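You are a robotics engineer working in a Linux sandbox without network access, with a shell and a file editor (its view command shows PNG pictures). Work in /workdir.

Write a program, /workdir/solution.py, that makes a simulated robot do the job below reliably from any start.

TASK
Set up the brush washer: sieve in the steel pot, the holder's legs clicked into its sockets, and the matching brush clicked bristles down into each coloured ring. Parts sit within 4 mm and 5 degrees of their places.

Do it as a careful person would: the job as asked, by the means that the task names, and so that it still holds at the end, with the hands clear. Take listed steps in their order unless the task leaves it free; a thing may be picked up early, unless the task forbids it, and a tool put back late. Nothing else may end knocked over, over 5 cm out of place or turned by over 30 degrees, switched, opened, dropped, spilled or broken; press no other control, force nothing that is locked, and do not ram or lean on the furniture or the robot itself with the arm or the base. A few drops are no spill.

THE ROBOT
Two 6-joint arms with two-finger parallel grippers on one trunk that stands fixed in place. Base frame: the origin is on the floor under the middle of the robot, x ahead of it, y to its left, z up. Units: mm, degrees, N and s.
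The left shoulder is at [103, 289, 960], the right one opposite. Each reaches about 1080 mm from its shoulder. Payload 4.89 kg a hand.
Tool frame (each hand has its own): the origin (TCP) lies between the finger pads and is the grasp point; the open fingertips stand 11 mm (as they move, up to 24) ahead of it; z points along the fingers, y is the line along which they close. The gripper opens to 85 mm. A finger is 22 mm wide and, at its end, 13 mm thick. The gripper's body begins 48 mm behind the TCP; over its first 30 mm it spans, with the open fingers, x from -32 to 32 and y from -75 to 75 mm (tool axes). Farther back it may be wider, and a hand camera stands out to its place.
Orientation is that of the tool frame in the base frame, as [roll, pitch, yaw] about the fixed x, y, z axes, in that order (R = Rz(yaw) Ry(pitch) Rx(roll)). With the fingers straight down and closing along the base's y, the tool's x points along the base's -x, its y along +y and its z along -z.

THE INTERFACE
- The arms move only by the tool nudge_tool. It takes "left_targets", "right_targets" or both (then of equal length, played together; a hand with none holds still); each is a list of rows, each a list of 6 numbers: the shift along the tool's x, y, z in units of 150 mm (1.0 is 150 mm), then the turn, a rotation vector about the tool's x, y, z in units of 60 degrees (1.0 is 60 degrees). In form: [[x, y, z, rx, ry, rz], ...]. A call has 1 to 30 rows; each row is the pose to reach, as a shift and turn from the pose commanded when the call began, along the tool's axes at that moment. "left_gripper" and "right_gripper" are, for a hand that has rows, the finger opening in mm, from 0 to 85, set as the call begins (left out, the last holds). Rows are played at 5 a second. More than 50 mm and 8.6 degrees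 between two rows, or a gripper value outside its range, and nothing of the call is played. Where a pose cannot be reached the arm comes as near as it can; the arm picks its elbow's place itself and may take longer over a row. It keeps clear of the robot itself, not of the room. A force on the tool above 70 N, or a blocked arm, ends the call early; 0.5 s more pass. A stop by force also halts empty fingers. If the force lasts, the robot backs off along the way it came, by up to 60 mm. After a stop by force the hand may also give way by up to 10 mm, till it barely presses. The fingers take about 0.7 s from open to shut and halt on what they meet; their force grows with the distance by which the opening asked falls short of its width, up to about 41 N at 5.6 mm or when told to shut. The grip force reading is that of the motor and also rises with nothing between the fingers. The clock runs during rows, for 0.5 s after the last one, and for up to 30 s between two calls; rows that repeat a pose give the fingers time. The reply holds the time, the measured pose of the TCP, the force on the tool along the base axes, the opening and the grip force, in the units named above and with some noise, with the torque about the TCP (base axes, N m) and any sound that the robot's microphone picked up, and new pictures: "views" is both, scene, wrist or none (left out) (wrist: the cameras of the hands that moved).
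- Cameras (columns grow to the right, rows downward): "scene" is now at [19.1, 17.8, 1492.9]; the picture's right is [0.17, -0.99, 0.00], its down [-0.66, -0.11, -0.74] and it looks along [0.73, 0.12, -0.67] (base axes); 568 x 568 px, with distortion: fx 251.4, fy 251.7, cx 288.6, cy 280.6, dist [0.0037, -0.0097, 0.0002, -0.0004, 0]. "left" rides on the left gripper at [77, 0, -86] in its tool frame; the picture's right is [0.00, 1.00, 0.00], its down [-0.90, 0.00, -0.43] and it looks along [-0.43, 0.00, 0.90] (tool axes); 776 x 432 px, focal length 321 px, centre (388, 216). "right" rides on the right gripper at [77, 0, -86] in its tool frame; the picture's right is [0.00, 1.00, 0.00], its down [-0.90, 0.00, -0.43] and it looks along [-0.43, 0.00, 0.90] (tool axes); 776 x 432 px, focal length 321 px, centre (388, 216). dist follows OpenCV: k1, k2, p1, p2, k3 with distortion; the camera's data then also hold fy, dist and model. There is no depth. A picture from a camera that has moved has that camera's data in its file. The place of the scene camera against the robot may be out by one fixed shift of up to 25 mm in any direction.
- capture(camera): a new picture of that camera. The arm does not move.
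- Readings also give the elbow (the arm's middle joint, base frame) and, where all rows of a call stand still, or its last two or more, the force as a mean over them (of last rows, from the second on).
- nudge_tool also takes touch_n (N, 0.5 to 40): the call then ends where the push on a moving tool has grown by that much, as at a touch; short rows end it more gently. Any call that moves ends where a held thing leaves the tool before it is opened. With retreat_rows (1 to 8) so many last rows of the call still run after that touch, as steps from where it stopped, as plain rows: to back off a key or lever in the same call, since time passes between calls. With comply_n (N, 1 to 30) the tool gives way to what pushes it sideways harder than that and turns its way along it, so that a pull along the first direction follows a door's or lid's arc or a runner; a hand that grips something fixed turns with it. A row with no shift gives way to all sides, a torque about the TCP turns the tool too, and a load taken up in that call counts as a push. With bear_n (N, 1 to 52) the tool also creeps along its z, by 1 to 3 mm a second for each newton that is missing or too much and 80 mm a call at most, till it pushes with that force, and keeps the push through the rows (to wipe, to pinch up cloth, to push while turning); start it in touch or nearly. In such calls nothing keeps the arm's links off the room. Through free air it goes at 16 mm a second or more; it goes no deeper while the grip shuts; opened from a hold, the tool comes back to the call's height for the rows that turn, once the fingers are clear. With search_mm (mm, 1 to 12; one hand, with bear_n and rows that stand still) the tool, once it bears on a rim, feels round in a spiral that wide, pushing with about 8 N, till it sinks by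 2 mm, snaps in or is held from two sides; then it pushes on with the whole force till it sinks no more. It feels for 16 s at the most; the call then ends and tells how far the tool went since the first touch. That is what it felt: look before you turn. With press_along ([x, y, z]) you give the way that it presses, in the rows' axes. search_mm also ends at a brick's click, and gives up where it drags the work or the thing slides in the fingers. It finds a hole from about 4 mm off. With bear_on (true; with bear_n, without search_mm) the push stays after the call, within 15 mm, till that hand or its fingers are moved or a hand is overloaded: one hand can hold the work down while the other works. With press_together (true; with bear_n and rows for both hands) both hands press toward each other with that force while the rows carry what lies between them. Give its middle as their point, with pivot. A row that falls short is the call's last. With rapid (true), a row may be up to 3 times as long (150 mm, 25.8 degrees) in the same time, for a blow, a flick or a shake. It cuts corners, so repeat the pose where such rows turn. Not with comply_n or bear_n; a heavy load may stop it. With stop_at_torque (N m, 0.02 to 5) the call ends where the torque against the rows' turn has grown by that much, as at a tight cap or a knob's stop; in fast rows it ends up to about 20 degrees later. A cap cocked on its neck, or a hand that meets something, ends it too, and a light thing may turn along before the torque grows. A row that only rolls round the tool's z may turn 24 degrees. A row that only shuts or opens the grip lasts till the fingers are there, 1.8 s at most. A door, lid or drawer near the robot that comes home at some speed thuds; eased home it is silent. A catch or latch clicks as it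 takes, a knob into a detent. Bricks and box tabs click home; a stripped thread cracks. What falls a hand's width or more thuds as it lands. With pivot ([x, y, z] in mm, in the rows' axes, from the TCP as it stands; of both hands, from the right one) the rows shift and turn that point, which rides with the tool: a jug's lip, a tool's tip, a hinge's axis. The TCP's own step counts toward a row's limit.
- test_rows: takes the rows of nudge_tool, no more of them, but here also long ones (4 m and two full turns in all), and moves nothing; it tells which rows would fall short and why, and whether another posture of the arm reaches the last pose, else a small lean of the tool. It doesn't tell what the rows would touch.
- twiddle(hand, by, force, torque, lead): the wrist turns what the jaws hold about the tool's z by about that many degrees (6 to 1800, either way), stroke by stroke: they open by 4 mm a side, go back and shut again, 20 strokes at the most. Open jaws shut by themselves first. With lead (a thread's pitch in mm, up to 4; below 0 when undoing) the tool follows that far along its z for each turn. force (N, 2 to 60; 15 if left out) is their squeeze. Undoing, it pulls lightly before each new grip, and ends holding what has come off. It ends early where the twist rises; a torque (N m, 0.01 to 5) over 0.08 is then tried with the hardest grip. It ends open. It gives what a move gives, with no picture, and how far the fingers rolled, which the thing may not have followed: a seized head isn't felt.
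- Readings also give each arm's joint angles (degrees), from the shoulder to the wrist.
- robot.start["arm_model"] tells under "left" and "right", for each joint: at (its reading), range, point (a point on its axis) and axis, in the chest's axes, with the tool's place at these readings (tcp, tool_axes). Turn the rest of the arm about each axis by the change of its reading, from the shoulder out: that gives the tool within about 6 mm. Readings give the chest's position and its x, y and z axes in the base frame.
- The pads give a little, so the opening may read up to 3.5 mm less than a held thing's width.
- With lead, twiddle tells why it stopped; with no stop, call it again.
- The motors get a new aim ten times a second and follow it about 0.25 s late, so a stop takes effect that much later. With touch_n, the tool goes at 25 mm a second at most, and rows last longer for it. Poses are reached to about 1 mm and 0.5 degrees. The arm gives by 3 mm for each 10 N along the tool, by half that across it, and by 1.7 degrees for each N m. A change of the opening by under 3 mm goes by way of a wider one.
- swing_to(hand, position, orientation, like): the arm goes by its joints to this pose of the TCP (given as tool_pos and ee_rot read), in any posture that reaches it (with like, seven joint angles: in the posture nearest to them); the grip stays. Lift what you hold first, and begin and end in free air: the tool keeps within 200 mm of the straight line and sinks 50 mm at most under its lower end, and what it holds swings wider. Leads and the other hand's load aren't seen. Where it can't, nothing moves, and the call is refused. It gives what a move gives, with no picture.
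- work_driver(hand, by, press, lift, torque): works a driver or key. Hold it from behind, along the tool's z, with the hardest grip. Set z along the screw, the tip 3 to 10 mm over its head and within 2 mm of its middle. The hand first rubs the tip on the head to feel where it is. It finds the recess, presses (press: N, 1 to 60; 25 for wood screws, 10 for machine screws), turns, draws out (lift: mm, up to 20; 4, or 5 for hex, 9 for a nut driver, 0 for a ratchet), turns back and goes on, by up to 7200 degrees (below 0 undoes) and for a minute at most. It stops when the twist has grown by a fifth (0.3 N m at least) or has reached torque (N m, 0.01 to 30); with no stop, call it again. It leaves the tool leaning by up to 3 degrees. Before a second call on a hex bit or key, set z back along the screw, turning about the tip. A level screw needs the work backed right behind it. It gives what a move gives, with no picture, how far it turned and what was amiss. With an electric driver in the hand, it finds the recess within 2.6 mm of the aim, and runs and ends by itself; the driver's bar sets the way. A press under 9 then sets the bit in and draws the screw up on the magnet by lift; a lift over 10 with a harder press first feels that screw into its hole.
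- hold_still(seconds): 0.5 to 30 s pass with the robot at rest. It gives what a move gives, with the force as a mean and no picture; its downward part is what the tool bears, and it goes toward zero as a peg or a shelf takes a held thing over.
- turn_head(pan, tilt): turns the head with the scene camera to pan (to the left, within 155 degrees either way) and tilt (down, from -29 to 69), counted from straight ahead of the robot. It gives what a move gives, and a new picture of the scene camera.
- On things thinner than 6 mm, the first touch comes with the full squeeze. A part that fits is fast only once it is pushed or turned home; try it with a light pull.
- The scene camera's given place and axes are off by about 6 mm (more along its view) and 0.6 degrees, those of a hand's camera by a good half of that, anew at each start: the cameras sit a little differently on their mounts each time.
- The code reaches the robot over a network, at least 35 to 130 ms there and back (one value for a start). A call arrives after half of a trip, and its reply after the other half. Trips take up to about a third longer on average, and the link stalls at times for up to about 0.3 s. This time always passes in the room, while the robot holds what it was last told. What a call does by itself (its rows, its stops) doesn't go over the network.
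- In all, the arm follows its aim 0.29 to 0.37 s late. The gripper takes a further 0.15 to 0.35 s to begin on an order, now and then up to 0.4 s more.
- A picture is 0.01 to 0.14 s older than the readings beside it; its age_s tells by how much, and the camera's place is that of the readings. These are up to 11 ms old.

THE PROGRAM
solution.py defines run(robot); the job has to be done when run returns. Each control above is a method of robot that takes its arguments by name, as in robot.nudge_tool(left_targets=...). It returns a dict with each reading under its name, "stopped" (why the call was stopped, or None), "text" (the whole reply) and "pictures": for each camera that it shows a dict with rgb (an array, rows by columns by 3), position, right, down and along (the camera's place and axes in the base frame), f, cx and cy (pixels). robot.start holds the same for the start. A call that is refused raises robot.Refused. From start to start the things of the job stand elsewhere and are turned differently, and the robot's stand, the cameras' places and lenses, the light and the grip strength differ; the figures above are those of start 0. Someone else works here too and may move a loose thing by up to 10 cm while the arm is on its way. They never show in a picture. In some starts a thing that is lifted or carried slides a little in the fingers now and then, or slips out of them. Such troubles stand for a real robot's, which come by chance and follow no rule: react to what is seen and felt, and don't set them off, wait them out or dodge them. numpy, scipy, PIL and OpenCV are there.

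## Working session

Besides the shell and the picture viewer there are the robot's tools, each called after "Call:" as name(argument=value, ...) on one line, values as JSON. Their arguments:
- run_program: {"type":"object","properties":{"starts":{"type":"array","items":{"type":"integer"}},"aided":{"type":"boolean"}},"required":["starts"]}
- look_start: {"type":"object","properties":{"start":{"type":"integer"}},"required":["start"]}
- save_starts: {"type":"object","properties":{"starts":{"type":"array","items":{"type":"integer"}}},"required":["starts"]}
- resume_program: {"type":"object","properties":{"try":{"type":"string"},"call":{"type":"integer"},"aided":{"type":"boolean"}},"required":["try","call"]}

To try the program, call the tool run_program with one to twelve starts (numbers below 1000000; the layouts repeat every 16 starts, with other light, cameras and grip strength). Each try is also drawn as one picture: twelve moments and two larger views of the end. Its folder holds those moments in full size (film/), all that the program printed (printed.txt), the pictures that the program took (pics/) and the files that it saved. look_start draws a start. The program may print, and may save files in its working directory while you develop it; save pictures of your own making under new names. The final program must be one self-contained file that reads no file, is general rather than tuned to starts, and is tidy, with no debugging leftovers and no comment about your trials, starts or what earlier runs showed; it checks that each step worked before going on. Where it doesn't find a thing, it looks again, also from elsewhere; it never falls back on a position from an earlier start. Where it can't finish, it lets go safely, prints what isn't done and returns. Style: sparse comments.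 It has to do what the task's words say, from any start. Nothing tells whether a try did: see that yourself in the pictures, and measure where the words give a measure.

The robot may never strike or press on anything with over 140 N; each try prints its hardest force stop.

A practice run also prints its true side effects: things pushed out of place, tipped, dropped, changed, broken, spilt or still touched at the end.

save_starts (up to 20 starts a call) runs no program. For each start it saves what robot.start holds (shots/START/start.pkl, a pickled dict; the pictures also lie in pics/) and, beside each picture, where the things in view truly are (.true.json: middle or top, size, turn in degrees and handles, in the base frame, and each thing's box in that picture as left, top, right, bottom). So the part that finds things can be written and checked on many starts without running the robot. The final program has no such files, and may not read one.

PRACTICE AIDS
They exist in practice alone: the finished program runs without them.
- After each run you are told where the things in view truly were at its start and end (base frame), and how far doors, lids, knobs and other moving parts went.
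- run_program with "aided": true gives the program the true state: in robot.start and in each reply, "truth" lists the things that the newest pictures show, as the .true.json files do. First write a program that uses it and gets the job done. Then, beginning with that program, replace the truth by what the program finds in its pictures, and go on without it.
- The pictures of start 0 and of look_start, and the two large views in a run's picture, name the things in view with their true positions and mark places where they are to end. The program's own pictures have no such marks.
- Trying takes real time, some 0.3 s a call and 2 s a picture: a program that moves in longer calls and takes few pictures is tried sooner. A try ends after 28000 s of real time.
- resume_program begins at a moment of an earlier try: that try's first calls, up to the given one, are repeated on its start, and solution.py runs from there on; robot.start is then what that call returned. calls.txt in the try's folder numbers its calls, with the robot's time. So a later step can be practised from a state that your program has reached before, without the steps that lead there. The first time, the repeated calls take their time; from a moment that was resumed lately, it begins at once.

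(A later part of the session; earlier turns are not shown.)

View /tmp/m1.png

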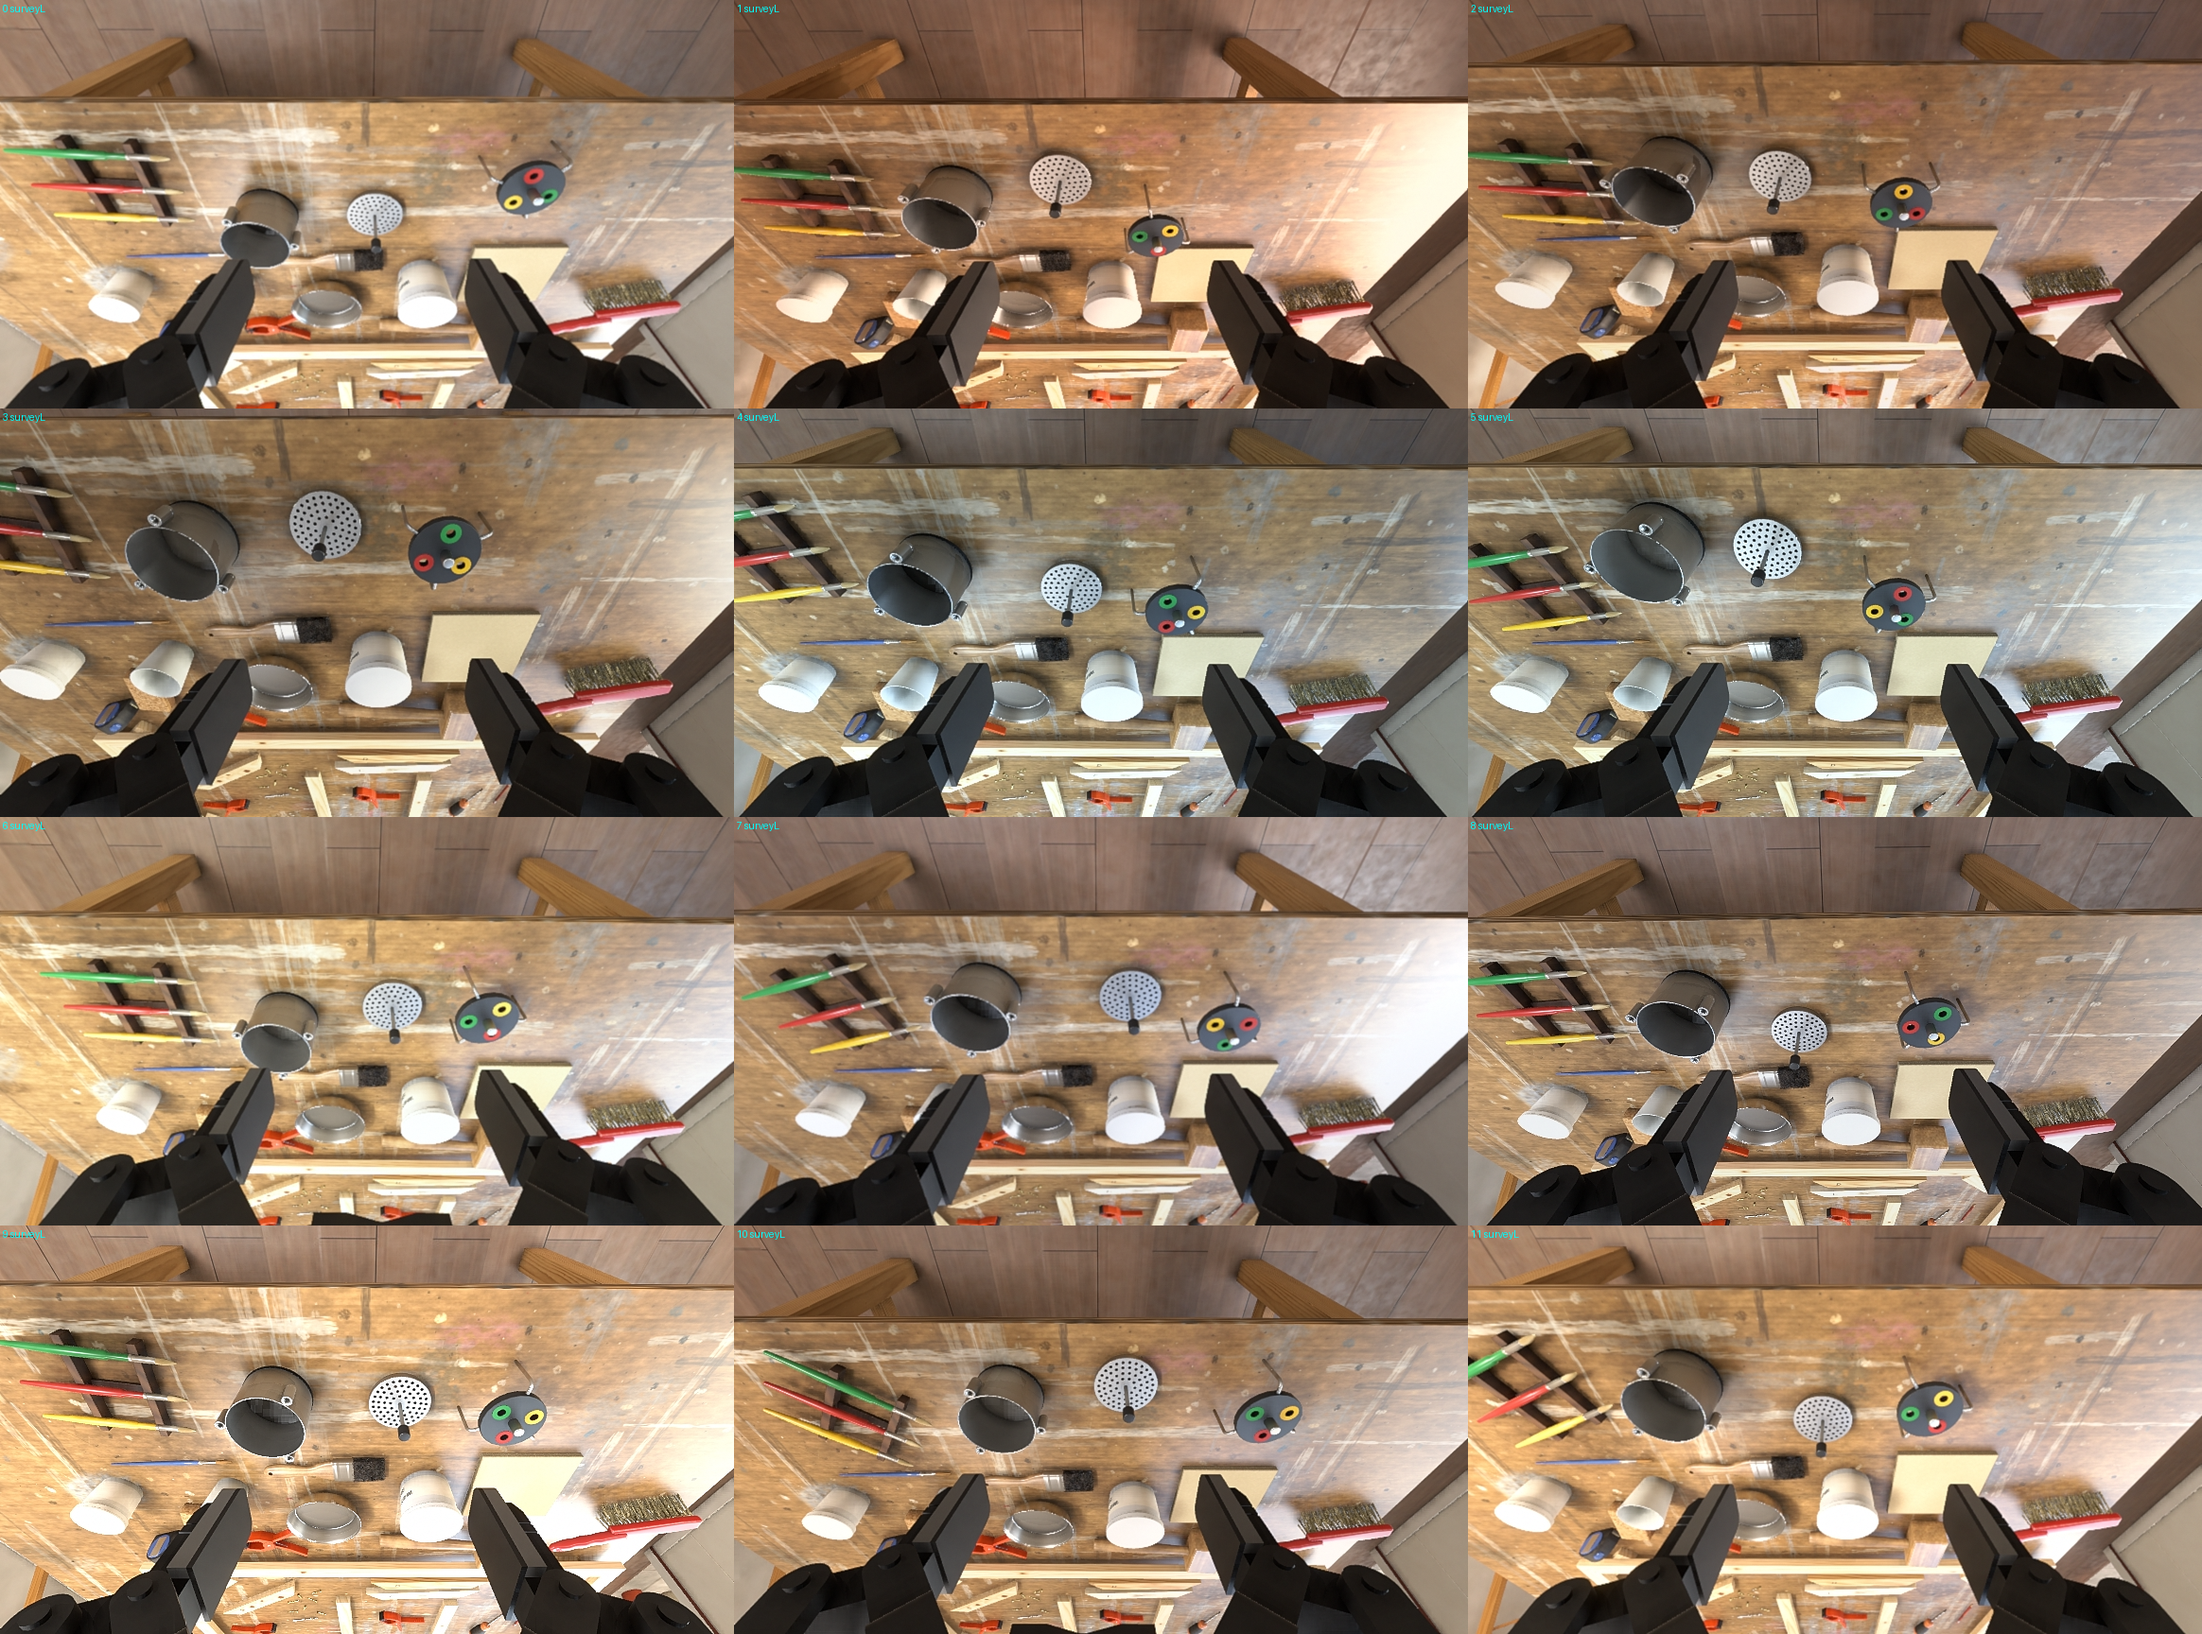

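View /tmp/m.png

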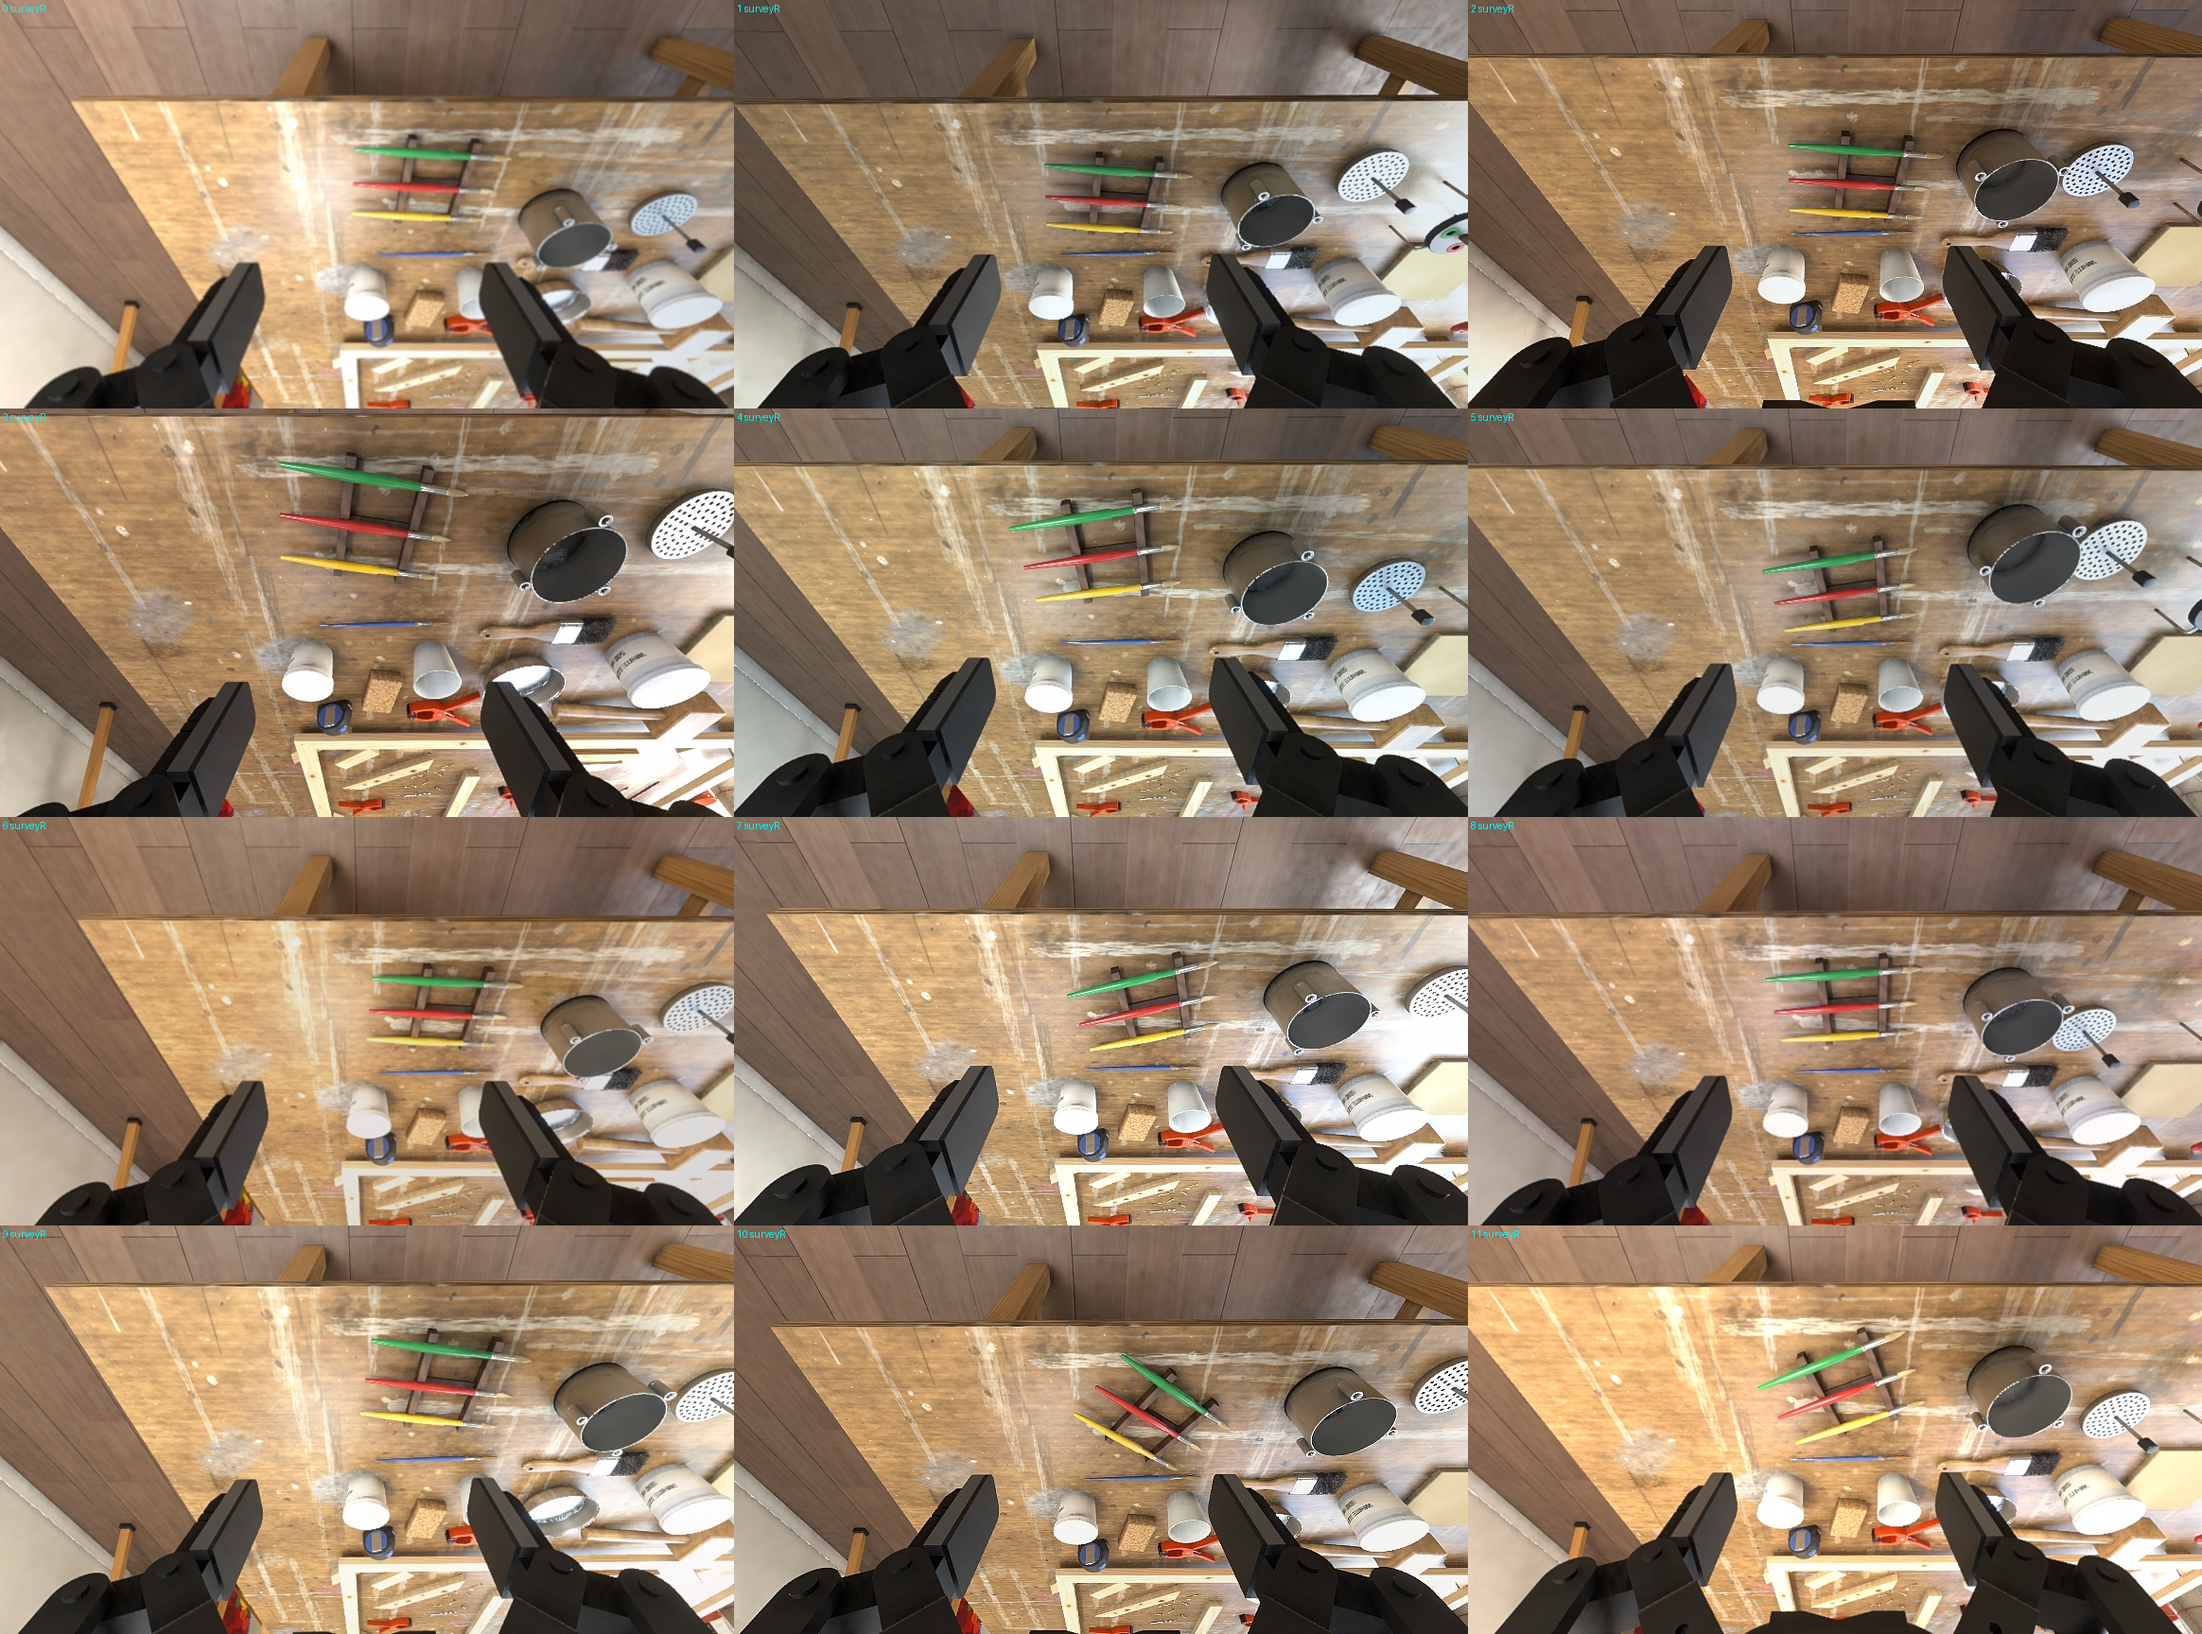

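```bash
cd /workdir/dev && cat > chk.py <<'E'
import pickle,numpy as np
for s in range(12):
    L=pickle.load(open(f'../runs/005_start{s}/log.pkl','rb'))
    P=[(h,p) for t,r in L for h,p in r['pictures'].items() if h!='scene']
    print(s,{h:(round(p['f'],1),p['cx'],p['cy'],p['rgb'].shape,'dist' in p) for h,p in P},[(t,r['heard']) for t,r in L if r.get('heard')])
    for i,(t,r) in enumerate(L):
        if r.get('stopped') and 'left the tool' in r['stopped']: print('   slip',t,r['left_tool_pos'],L[i-1][0],L[i-1][1]['left_tool_pos'],L[i-1][1]['left_grip_width'])
print(P[-1][1].keys(), L[-1][1].keys())
print({k:v for k,v in P[-1][1].items() if k!='rgb'})
print(L[0][1]['arm_model']['right'])
L=pickle.load(open(f'../runs/005_start4/log.pkl','rb'))
for t,r in L:
    if t[:2]=='h_': print(t,r['left_tool_pos'],r['left_contact_force'],r['left_grip_width'],r.get('heard'))
E
python chk.py
```

```text
0 {'right': (321.2, 388.0, 216.0, (432, 776, 3), False), 'left': (321.2, 388.0, 216.0, (432, 776, 3), False)} [('h_push', 'snap'), ('b_push', 'snap')]
1 {'right': (321.2, 388.0, 216.0, (432, 776, 3), False), 'left': (321.2, 388.0, 216.0, (432, 776, 3), False)} [('h_push', 'snap'), ('b_push', 'snap'), ('b_push', 'snap'), ('b_push', 'snap')]
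2 {'right': (321.2, 388.0, 216.0, (432, 776, 3), False), 'left': (321.2, 388.0, 216.0, (432, 776, 3), False)} []
   slip s_up [817.9, 264.2, 980.2] s_grip [818.1, 264.1, 888.1] 15.8
3 {'right': (321.2, 388.0, 216.0, (432, 776, 3), False), 'left': (321.2, 388.0, 216.0, (432, 776, 3), False)} [('h_push', 'snap'), ('b_push', 'snap'), ('b_push', 'snap')]
4 {'right': (321.2, 388.0, 216.0, (432, 776, 3), False), 'left': (321.2, 388.0, 216.0, (432, 776, 3), False)} [('h_push', 'snap'), ('b_push', 'snap'), ('b_push', 'snap'), ('b_push', 'snap')]
5 {'right': (321.2, 388.0, 216.0, (432, 776, 3), False), 'left': (321.2, 388.0, 216.0, (432, 776, 3), False)} []
   slip s_up [765.4, 255.3, 978.2] s_grip [765.2, 255.1, 888.0] 15.6
6 {'right': (321.2, 388.0, 216.0, (432, 776, 3), False), 'left': (321.2, 388.0, 216.0, (432, 776, 3), False)} [('b_done', 'thud')]
7 {'right': (321.2, 388.0, 216.0, (432, 776, 3), False), 'left': (321.2, 388.0, 216.0, (432, 776, 3), False)} [('h_push', 'snap'), ('b_push', 'snap'), ('b_unload', 'pop')]
8 {'right': (321.2, 388.0, 216.0, (432, 776, 3), False), 'left': (321.2, 388.0, 216.0, (432, 776, 3), False)} []
9 {'right': (321.2, 388.0, 216.0, (432, 776, 3), False), 'left': (321.2, 388.0, 216.0, (432, 776, 3), False)} [('b_push', 'snap'), ('b_push', 'snap'), ('b_push', 'snap')]
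10 {'right': (321.2, 388.0, 216.0, (432, 776, 3), False), 'left': (321.2, 388.0, 216.0, (432, 776, 3), False)} []
   slip s_side [799.0, 389.4, 978.8] s_up [799.1, 388.2, 979.1] 0.0
11 {'right': (321.2, 388.0, 216.0, (432, 776, 3), False), 'left': (321.2, 388.0, 216.0, (432, 776, 3), False)} [('h_push', 'snap'), ('b_push', 'snap'), ('b_push', 'snap'), ('b_push', 'snap')]
dict_keys(['position', 'right', 'down', 'along', 'f', 'cx', 'cy', 'age_s', 'rgb']) dict_keys(['stopped', 'text', 'taken', 'truth', 'pictures'])
{'position': array([ 646.6,  318.1, 1155.2]), 'right': array([0.799 , 0.6012, 0.0026]), 'down': array([ 0.3368, -0.4512,  0.8265]), 'along': array([ 0.498 , -0.6595, -0.5631]), 'f': 321.2, 'cx': 388.0, 'cy': 216.0, 'age_s': 0.045}
{'at': [20.72, 11.75, 0.0, 81.29, 93.06, 90.01, 20.71], 'range': [[-170.0, 170.0], [-95.0, 112.0], [0.0, 0.0], [2.0, 164.0], [-66.0, 273.0], [-170.0, 170.0], [-175.0, 175.0]], 'point': [[60.0, -420.0, 0.0], [11.2, -290.9, 0.0], [11.2, -290.9, 0.0], [138.5, -382.8, 416.1], [504.6, -244.4, 395.3], [459.7, -125.6, 395.3], [553.2, -90.2, 295.4]], 'axis': [[0.0, 0.0, 1.0], [-0.3538, 0.9353, 0.0], [0.0, 0.0, 0.0], [-0.3538, 0.9353, 0.0], [0.3538, -0.9353, 0.0], [-0.9353, -0.3538, -0.0004], [0.0004, 0.0001, -1.0]], 'slides': [False, False, False, False, False, False, False], 'tcp': [553.3, -90.2, 153.3], 'tool_axes': [[-1.0, -0.0001, -0.0004], [-0.0001, 1.0, 0.0001], [0.0004, 0.0001, -1.0]]}
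h_above [835.2, 459.0, 961.0] [-0.6, -0.9, 0.0] 50.8 None
h_near [836.1, 459.2, 925.6] [0.6, 0.6, 0.5] 50.8 None
h_at [835.4, 459.0, 894.8] [0.3, -0.8, 0.2] 50.8 None
h_grip [835.4, 458.9, 895.0] [0.1, -0.2, -0.5] 14.0 None
h_up [834.3, 457.6, 989.7] [0.3, 0.2, -1.1] 14.0 None
h_side [809.5, 221.5, 988.3] [-0.2, -0.3, -1.1] 14.0 None
h_over [797.6, 102.8, 983.4] [-0.1, -0.4, -2.2] 14.0 None
h_touch [796.9, 101.1, 951.3] [0.7, 0.6, 0.6] 14.0 None
h_push [796.5, 101.1, 951.3] [1.8, 0.8, 3.9] 14.0 None
h_push [796.5, 101.1, 951.1] [2.2, 0.7, 8.6] 14.0 None
h_push [796.4, 101.0, 950.8] [0.5, 0.9, 15.0] 14.0 None
h_push [797.0, 101.5, 950.2] [0.0, 2.0, 17.8] 14.0 snap
h_unload [796.6, 101.4, 950.3] [2.4, 0.7, -0.7] 14.0 None
h_open [796.6, 101.4, 950.4] [0.2, 0.5, 0.2] 49.9 None
h_done [796.6, 101.4, 994.9] [-0.2, 0.1, 0.0] 49.9 None
```

```bash
cd /workdir/dev && cat > chk2.py <<'E'
import pickle,numpy as np
for s in (7,3,9):
    L=pickle.load(open(f'../runs/005_start{s}/log.pkl','rb'))
    print('start',s)
    for t,r in L:
        h='left' if t[0]=='h' else 'right'
        if t in('b_over','b_enter','b_in','b_push','b_unload','b_open') or (s==9 and t in ('h_touch','h_push','h_unload')): print(' ',t,r[h+'_tool_pos'],r[h+'_ee_rot'],r[h+'_contact_force'],r[h+'_grip_width'],r.get('heard') or '',(r['stopped'] or '')[:20])
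        if t=='b_doneW': print('   ',[(x['name'][:5],x['centre'],x['tilt']) for x in r['truth'] if 'bristle' in x['name'] and x['centre'][2]>900 or 'holder' in x['name']])
E
python chk2.py
```

```text
start 7
  b_over [835.8, 189.8, 1107.4] [-179.9, 65.2, -142.0] [0.8, 0.7, -0.5] 12.5  
  b_enter [837.6, 189.1, 1072.2] [-179.9, 65.3, -142.0] [0.2, -0.8, 0.7] 12.5  
  b_in [837.3, 190.4, 1024.1] [-179.8, 65.2, -141.9] [-0.1, 0.4, -0.6] 12.5  
  b_push [838.3, 190.8, 1021.4] [-179.9, 65.2, -142.0] [0.6, -0.5, -0.2] 12.5  
  b_push [838.6, 189.8, 1017.6] [-179.9, 65.2, -142.0] [0.0, 0.3, -1.0] 12.5  
  b_push [838.1, 188.8, 1014.1] [180.0, 65.3, -142.1] [-0.5, -0.3, 0.2] 12.5  
  b_push [837.5, 190.0, 1012.0] [-179.9, 65.2, -142.0] [-0.4, -0.1, -0.3] 12.5  
  b_push [837.9, 189.3, 1008.6] [-179.9, 65.3, -142.1] [1.3, 0.6, -1.3] 12.5  
  b_push [838.1, 189.9, 1006.6] [-179.7, 65.3, -141.8] [1.1, -1.2, 1.3] 12.5 snap 
  b_unload [836.7, 190.8, 1010.8] [-179.7, 65.2, -141.9] [0.7, 0.5, -0.8] 12.5 pop 
  b_open [836.6, 190.7, 1010.7] [-179.7, 65.2, -141.8] [0.5, 1.0, -0.3] 31.5  
    [('brush', [823.0, 172.0, 900.0], 0), ('green', [849.0, 198.0, 947.0], 0)]
  b_over [831.2, 150.1, 1107.8] [179.8, 65.1, -142.2] [0.2, 0.5, 0.0] 12.5  
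start 3
  b_over [773.5, 107.1, 1106.7] [179.8, 65.0, -142.7] [0.0, 0.5, 0.5] 11.7  
  b_enter [773.1, 108.8, 1098.2] [179.9, 65.4, -142.5] [0.8, 0.0, 0.9] 11.7  stopped in row 6 (ri
  b_in [772.8, 109.7, 1098.5] [-179.9, 65.2, -142.3] [-0.6, 0.3, 1.4] 11.7  stopped in row 3 (ri
  b_push [772.9, 110.4, 1098.1] [-179.4, 65.4, -141.9] [-0.8, 0.7, 7.3] 11.7  
  b_push [772.5, 109.9, 1097.9] [-179.5, 65.7, -142.0] [-0.1, 0.6, 10.5] 11.7  
  b_push [773.2, 109.9, 1097.8] [-179.5, 66.0, -142.0] [-0.2, 0.2, 15.7] 11.7  
  b_unload [776.5, 110.4, 1098.2] [-180.0, 65.1, -142.5] [-0.7, 0.4, 1.8] 11.7  
  b_open [776.5, 110.2, 1097.8] [-180.0, 65.1, -142.5] [-0.4, 1.8, -0.8] 32.1  
    [('brush', [756.0, 111.0, 900.0], 0), ('yello', [757.0, 101.0, 1008.0], 17)]
  b_over [735.8, 133.5, 1102.7] [179.4, 65.2, -143.0] [-0.2, 0.5, -0.1] 11.7  
  b_enter [734.3, 136.2, 1068.7] [-179.8, 65.0, -142.3] [0.6, 0.1, -0.4] 11.7  
  b_in [735.3, 136.0, 1019.1] [179.8, 65.0, -142.6] [0.2, 0.4, -0.6] 11.7  
  b_push [735.2, 136.9, 1016.4] [-179.8, 64.9, -142.2] [-1.4, 0.2, -0.3] 11.7  
  b_push [735.3, 136.3, 1013.6] [179.8, 64.9, -142.6] [-1.6, 0.5, -1.2] 11.7  
  b_push [734.8, 136.6, 1011.8] [-180.0, 65.2, -142.4] [-2.0, 0.3, 3.0] 11.7 snap 
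  b_unload [736.8, 137.9, 1011.8] [179.7, 64.9, -142.7] [-2.9, 0.1, 2.1] 11.7  
  b_open [737.9, 137.6, 1011.7] [179.7, 64.9, -142.7] [0.4, 0.3, -0.5] 32.0  
    [('brush', [756.0, 111.0, 900.0], 0), ('yello', [771.0, 91.0, 1003.0], 18), ('green', [740.0, 144.0, 946.0], 0)]
  b_over [729.9, 90.2, 1105.4] [-179.9, 64.8, -142.4] [0.4, -0.2, 0.3] 11.4  
  b_enter [732.3, 89.2, 1068.4] [179.9, 64.8, -142.6] [-0.1, 0.5, -0.2] 11.4  
  b_in [731.8, 88.6, 1019.9] [179.5, 64.9, -143.0] [-0.9, 1.1, 0.2] 11.4  
  b_push [732.3, 89.2, 1017.0] [179.7, 64.8, -142.8] [-0.9, 1.1, -0.6] 11.4  
  b_push [732.1, 89.2, 1014.1] [179.8, 64.8, -142.7] [-0.8, 0.2, -0.3] 11.4  
  b_push [732.2, 89.5, 1010.3] [179.8, 64.8, -142.7] [-1.1, -0.6, -0.3] 11.4  
  b_push [731.7, 89.8, 1008.5] [179.9, 64.9, -142.5] [-2.3, 1.6, 3.4] 11.4 snap 
  b_unload [734.2, 89.7, 1009.1] [179.6, 64.8, -142.7] [-3.9, 0.1, 4.6] 11.4  
  b_open [733.6, 90.0, 1009.1] [179.9, 64.9, -142.4] [0.1, -0.5, -0.8] 32.6  
    [('brush', [756.0, 110.0, 900.0], 0), ('red b', [737.0, 96.0, 946.0], 0), ('yello', [772.0, 91.0, 1003.0], 17), ('green', [739.0, 142.0, 946.0], 0)]
start 9
  h_touch [817.1, 220.0, 974.8] [179.8, 0.0, 142.8] [-0.1, 0.4, -1.6] 13.5  stopped in row 8 (le
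  h_push [817.0, 219.6, 971.9] [179.8, 0.1, 142.8] [-0.4, -0.6, -1.5] 13.5  
  h_push [817.0, 219.6, 969.6] [179.9, -0.1, 143.0] [0.6, 0.5, 0.0] 13.5  
  h_push [817.0, 219.8, 965.9] [-180.0, -0.1, 143.1] [1.5, 0.1, 0.0] 13.5  
  h_push [817.2, 219.7, 963.6] [-180.0, -0.1, 143.2] [0.6, 0.7, -1.6] 13.5  
  h_push [817.2, 219.5, 960.1] [-179.9, -0.2, 143.2] [0.7, 0.6, -1.0] 13.5  
  h_unload [817.2, 219.5, 960.2] [-179.9, -0.2, 143.2] [-0.5, -0.8, -1.0] 13.5  
  b_over [811.6, 238.8, 1105.8] [179.1, 65.1, -140.6] [0.4, 0.3, -1.0] 12.0  
  b_enter [811.3, 239.5, 1069.8] [179.6, 65.0, -140.2] [1.0, -0.6, -1.0] 11.6  
  b_in [811.1, 239.3, 1021.5] [179.1, 65.1, -140.6] [-0.4, 0.7, 0.0] 11.6  
  b_push [811.1, 239.2, 1018.6] [179.1, 65.1, -140.6] [-1.3, 0.5, -0.4] 11.6  
  b_push [812.0, 239.4, 1015.6] [179.1, 65.0, -140.6] [-0.4, -0.1, -1.6] 11.6  
  b_push [811.9, 239.2, 1012.4] [179.1, 65.0, -140.6] [1.2, -0.2, 0.2] 11.6  
  b_push [811.5, 239.1, 1011.2] [179.2, 65.1, -140.6] [-0.8, 1.2, 2.3] 11.6 snap 
  b_unload [810.6, 238.9, 1011.6] [179.4, 65.1, -140.3] [1.9, -0.6, -0.1] 11.6  
  b_open [810.6, 239.0, 1012.5] [179.4, 65.1, -140.3] [0.2, 0.1, -0.6] 31.9  
    [('brush', [825.0, 224.0, 901.0], 0), ('yello', [820.0, 247.0, 947.0], 0)]
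  b_over [830.2, 196.7, 1105.0] [179.5, 65.2, -140.0] [-0.4, -0.4, -0.4] 12.1  
  b_enter [830.2, 196.0, 1070.5] [179.7, 65.2, -139.9] [-0.1, 0.3, -0.2] 12.1  
  b_in [829.9, 196.7, 1022.0] [179.6, 65.2, -140.0] [-0.1, 0.3, -0.3] 12.1  
  b_push [830.1, 196.6, 1019.1] [179.5, 65.2, -140.0] [-0.7, -0.6, 0.5] 12.1  
  b_push [830.2, 196.5, 1015.7] [179.5, 65.2, -140.0] [0.2, -0.5, 0.8] 12.1  
  b_push [830.3, 196.5, 1012.6] [179.5, 65.2, -140.0] [0.5, -0.6, -0.5] 12.1  
  b_push [830.2, 196.6, 1009.6] [179.6, 65.2, -140.0] [0.7, 0.0, -0.3] 12.1  
  b_push [829.6, 196.4, 1008.2] [179.8, 65.3, -139.8] [-0.5, -0.6, 4.0] 12.1 snap 
  b_unload [829.4, 196.9, 1008.6] [-180.0, 65.2, -139.6] [0.0, -0.8, 0.1] 12.1  
  b_open [829.5, 196.8, 1008.7] [179.4, 64.8, -140.1] [-1.1, 0.4, -0.1] 32.2  
    [('brush', [825.0, 224.0, 901.0], 0), ('red b', [838.0, 204.0, 947.0], 0), ('yello', [820.0, 247.0, 947.0], 0)]
  b_over [784.5, 201.1, 1105.5] [179.5, 64.7, -140.0] [0.0, 0.7, 0.1] 12.2  
  b_enter [783.8, 202.6, 1070.8] [179.4, 64.8, -140.2] [0.4, -0.5, 0.8] 12.2  
  b_in [783.6, 202.1, 1021.9] [178.9, 64.9, -140.6] [-1.1, -0.3, 0.1] 12.2  
  b_push [783.6, 202.1, 1018.6] [178.9, 64.9, -140.6] [0.2, -0.3, -1.0] 12.2  
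  b_push [783.3, 202.8, 1016.0] [179.0, 64.9, -140.5] [-0.3, -0.2, -0.2] 12.2  
  b_push [783.4, 202.6, 1012.7] [179.0, 64.9, -140.5] [0.6, 0.0, 0.0] 12.2  
  b_push [783.8, 202.7, 1010.2] [179.2, 65.0, -140.3] [1.0, -0.5, 1.0] 12.2 snap 
  b_unload [783.9, 202.7, 1010.3] [179.4, 64.9, -140.2] [1.1, 0.3, -1.1] 12.2  
  b_open [782.6, 203.2, 1011.5] [179.4, 64.9, -140.1] [-0.1, 0.4, 0.2] 31.9  
    [('brush', [825.0, 224.0, 901.0], 0), ('red b', [838.0, 204.0, 947.0], 0), ('yello', [820.0, 247.0, 947.0], 0), ('green', [791.0, 210.0, 947.0], 0)]
```

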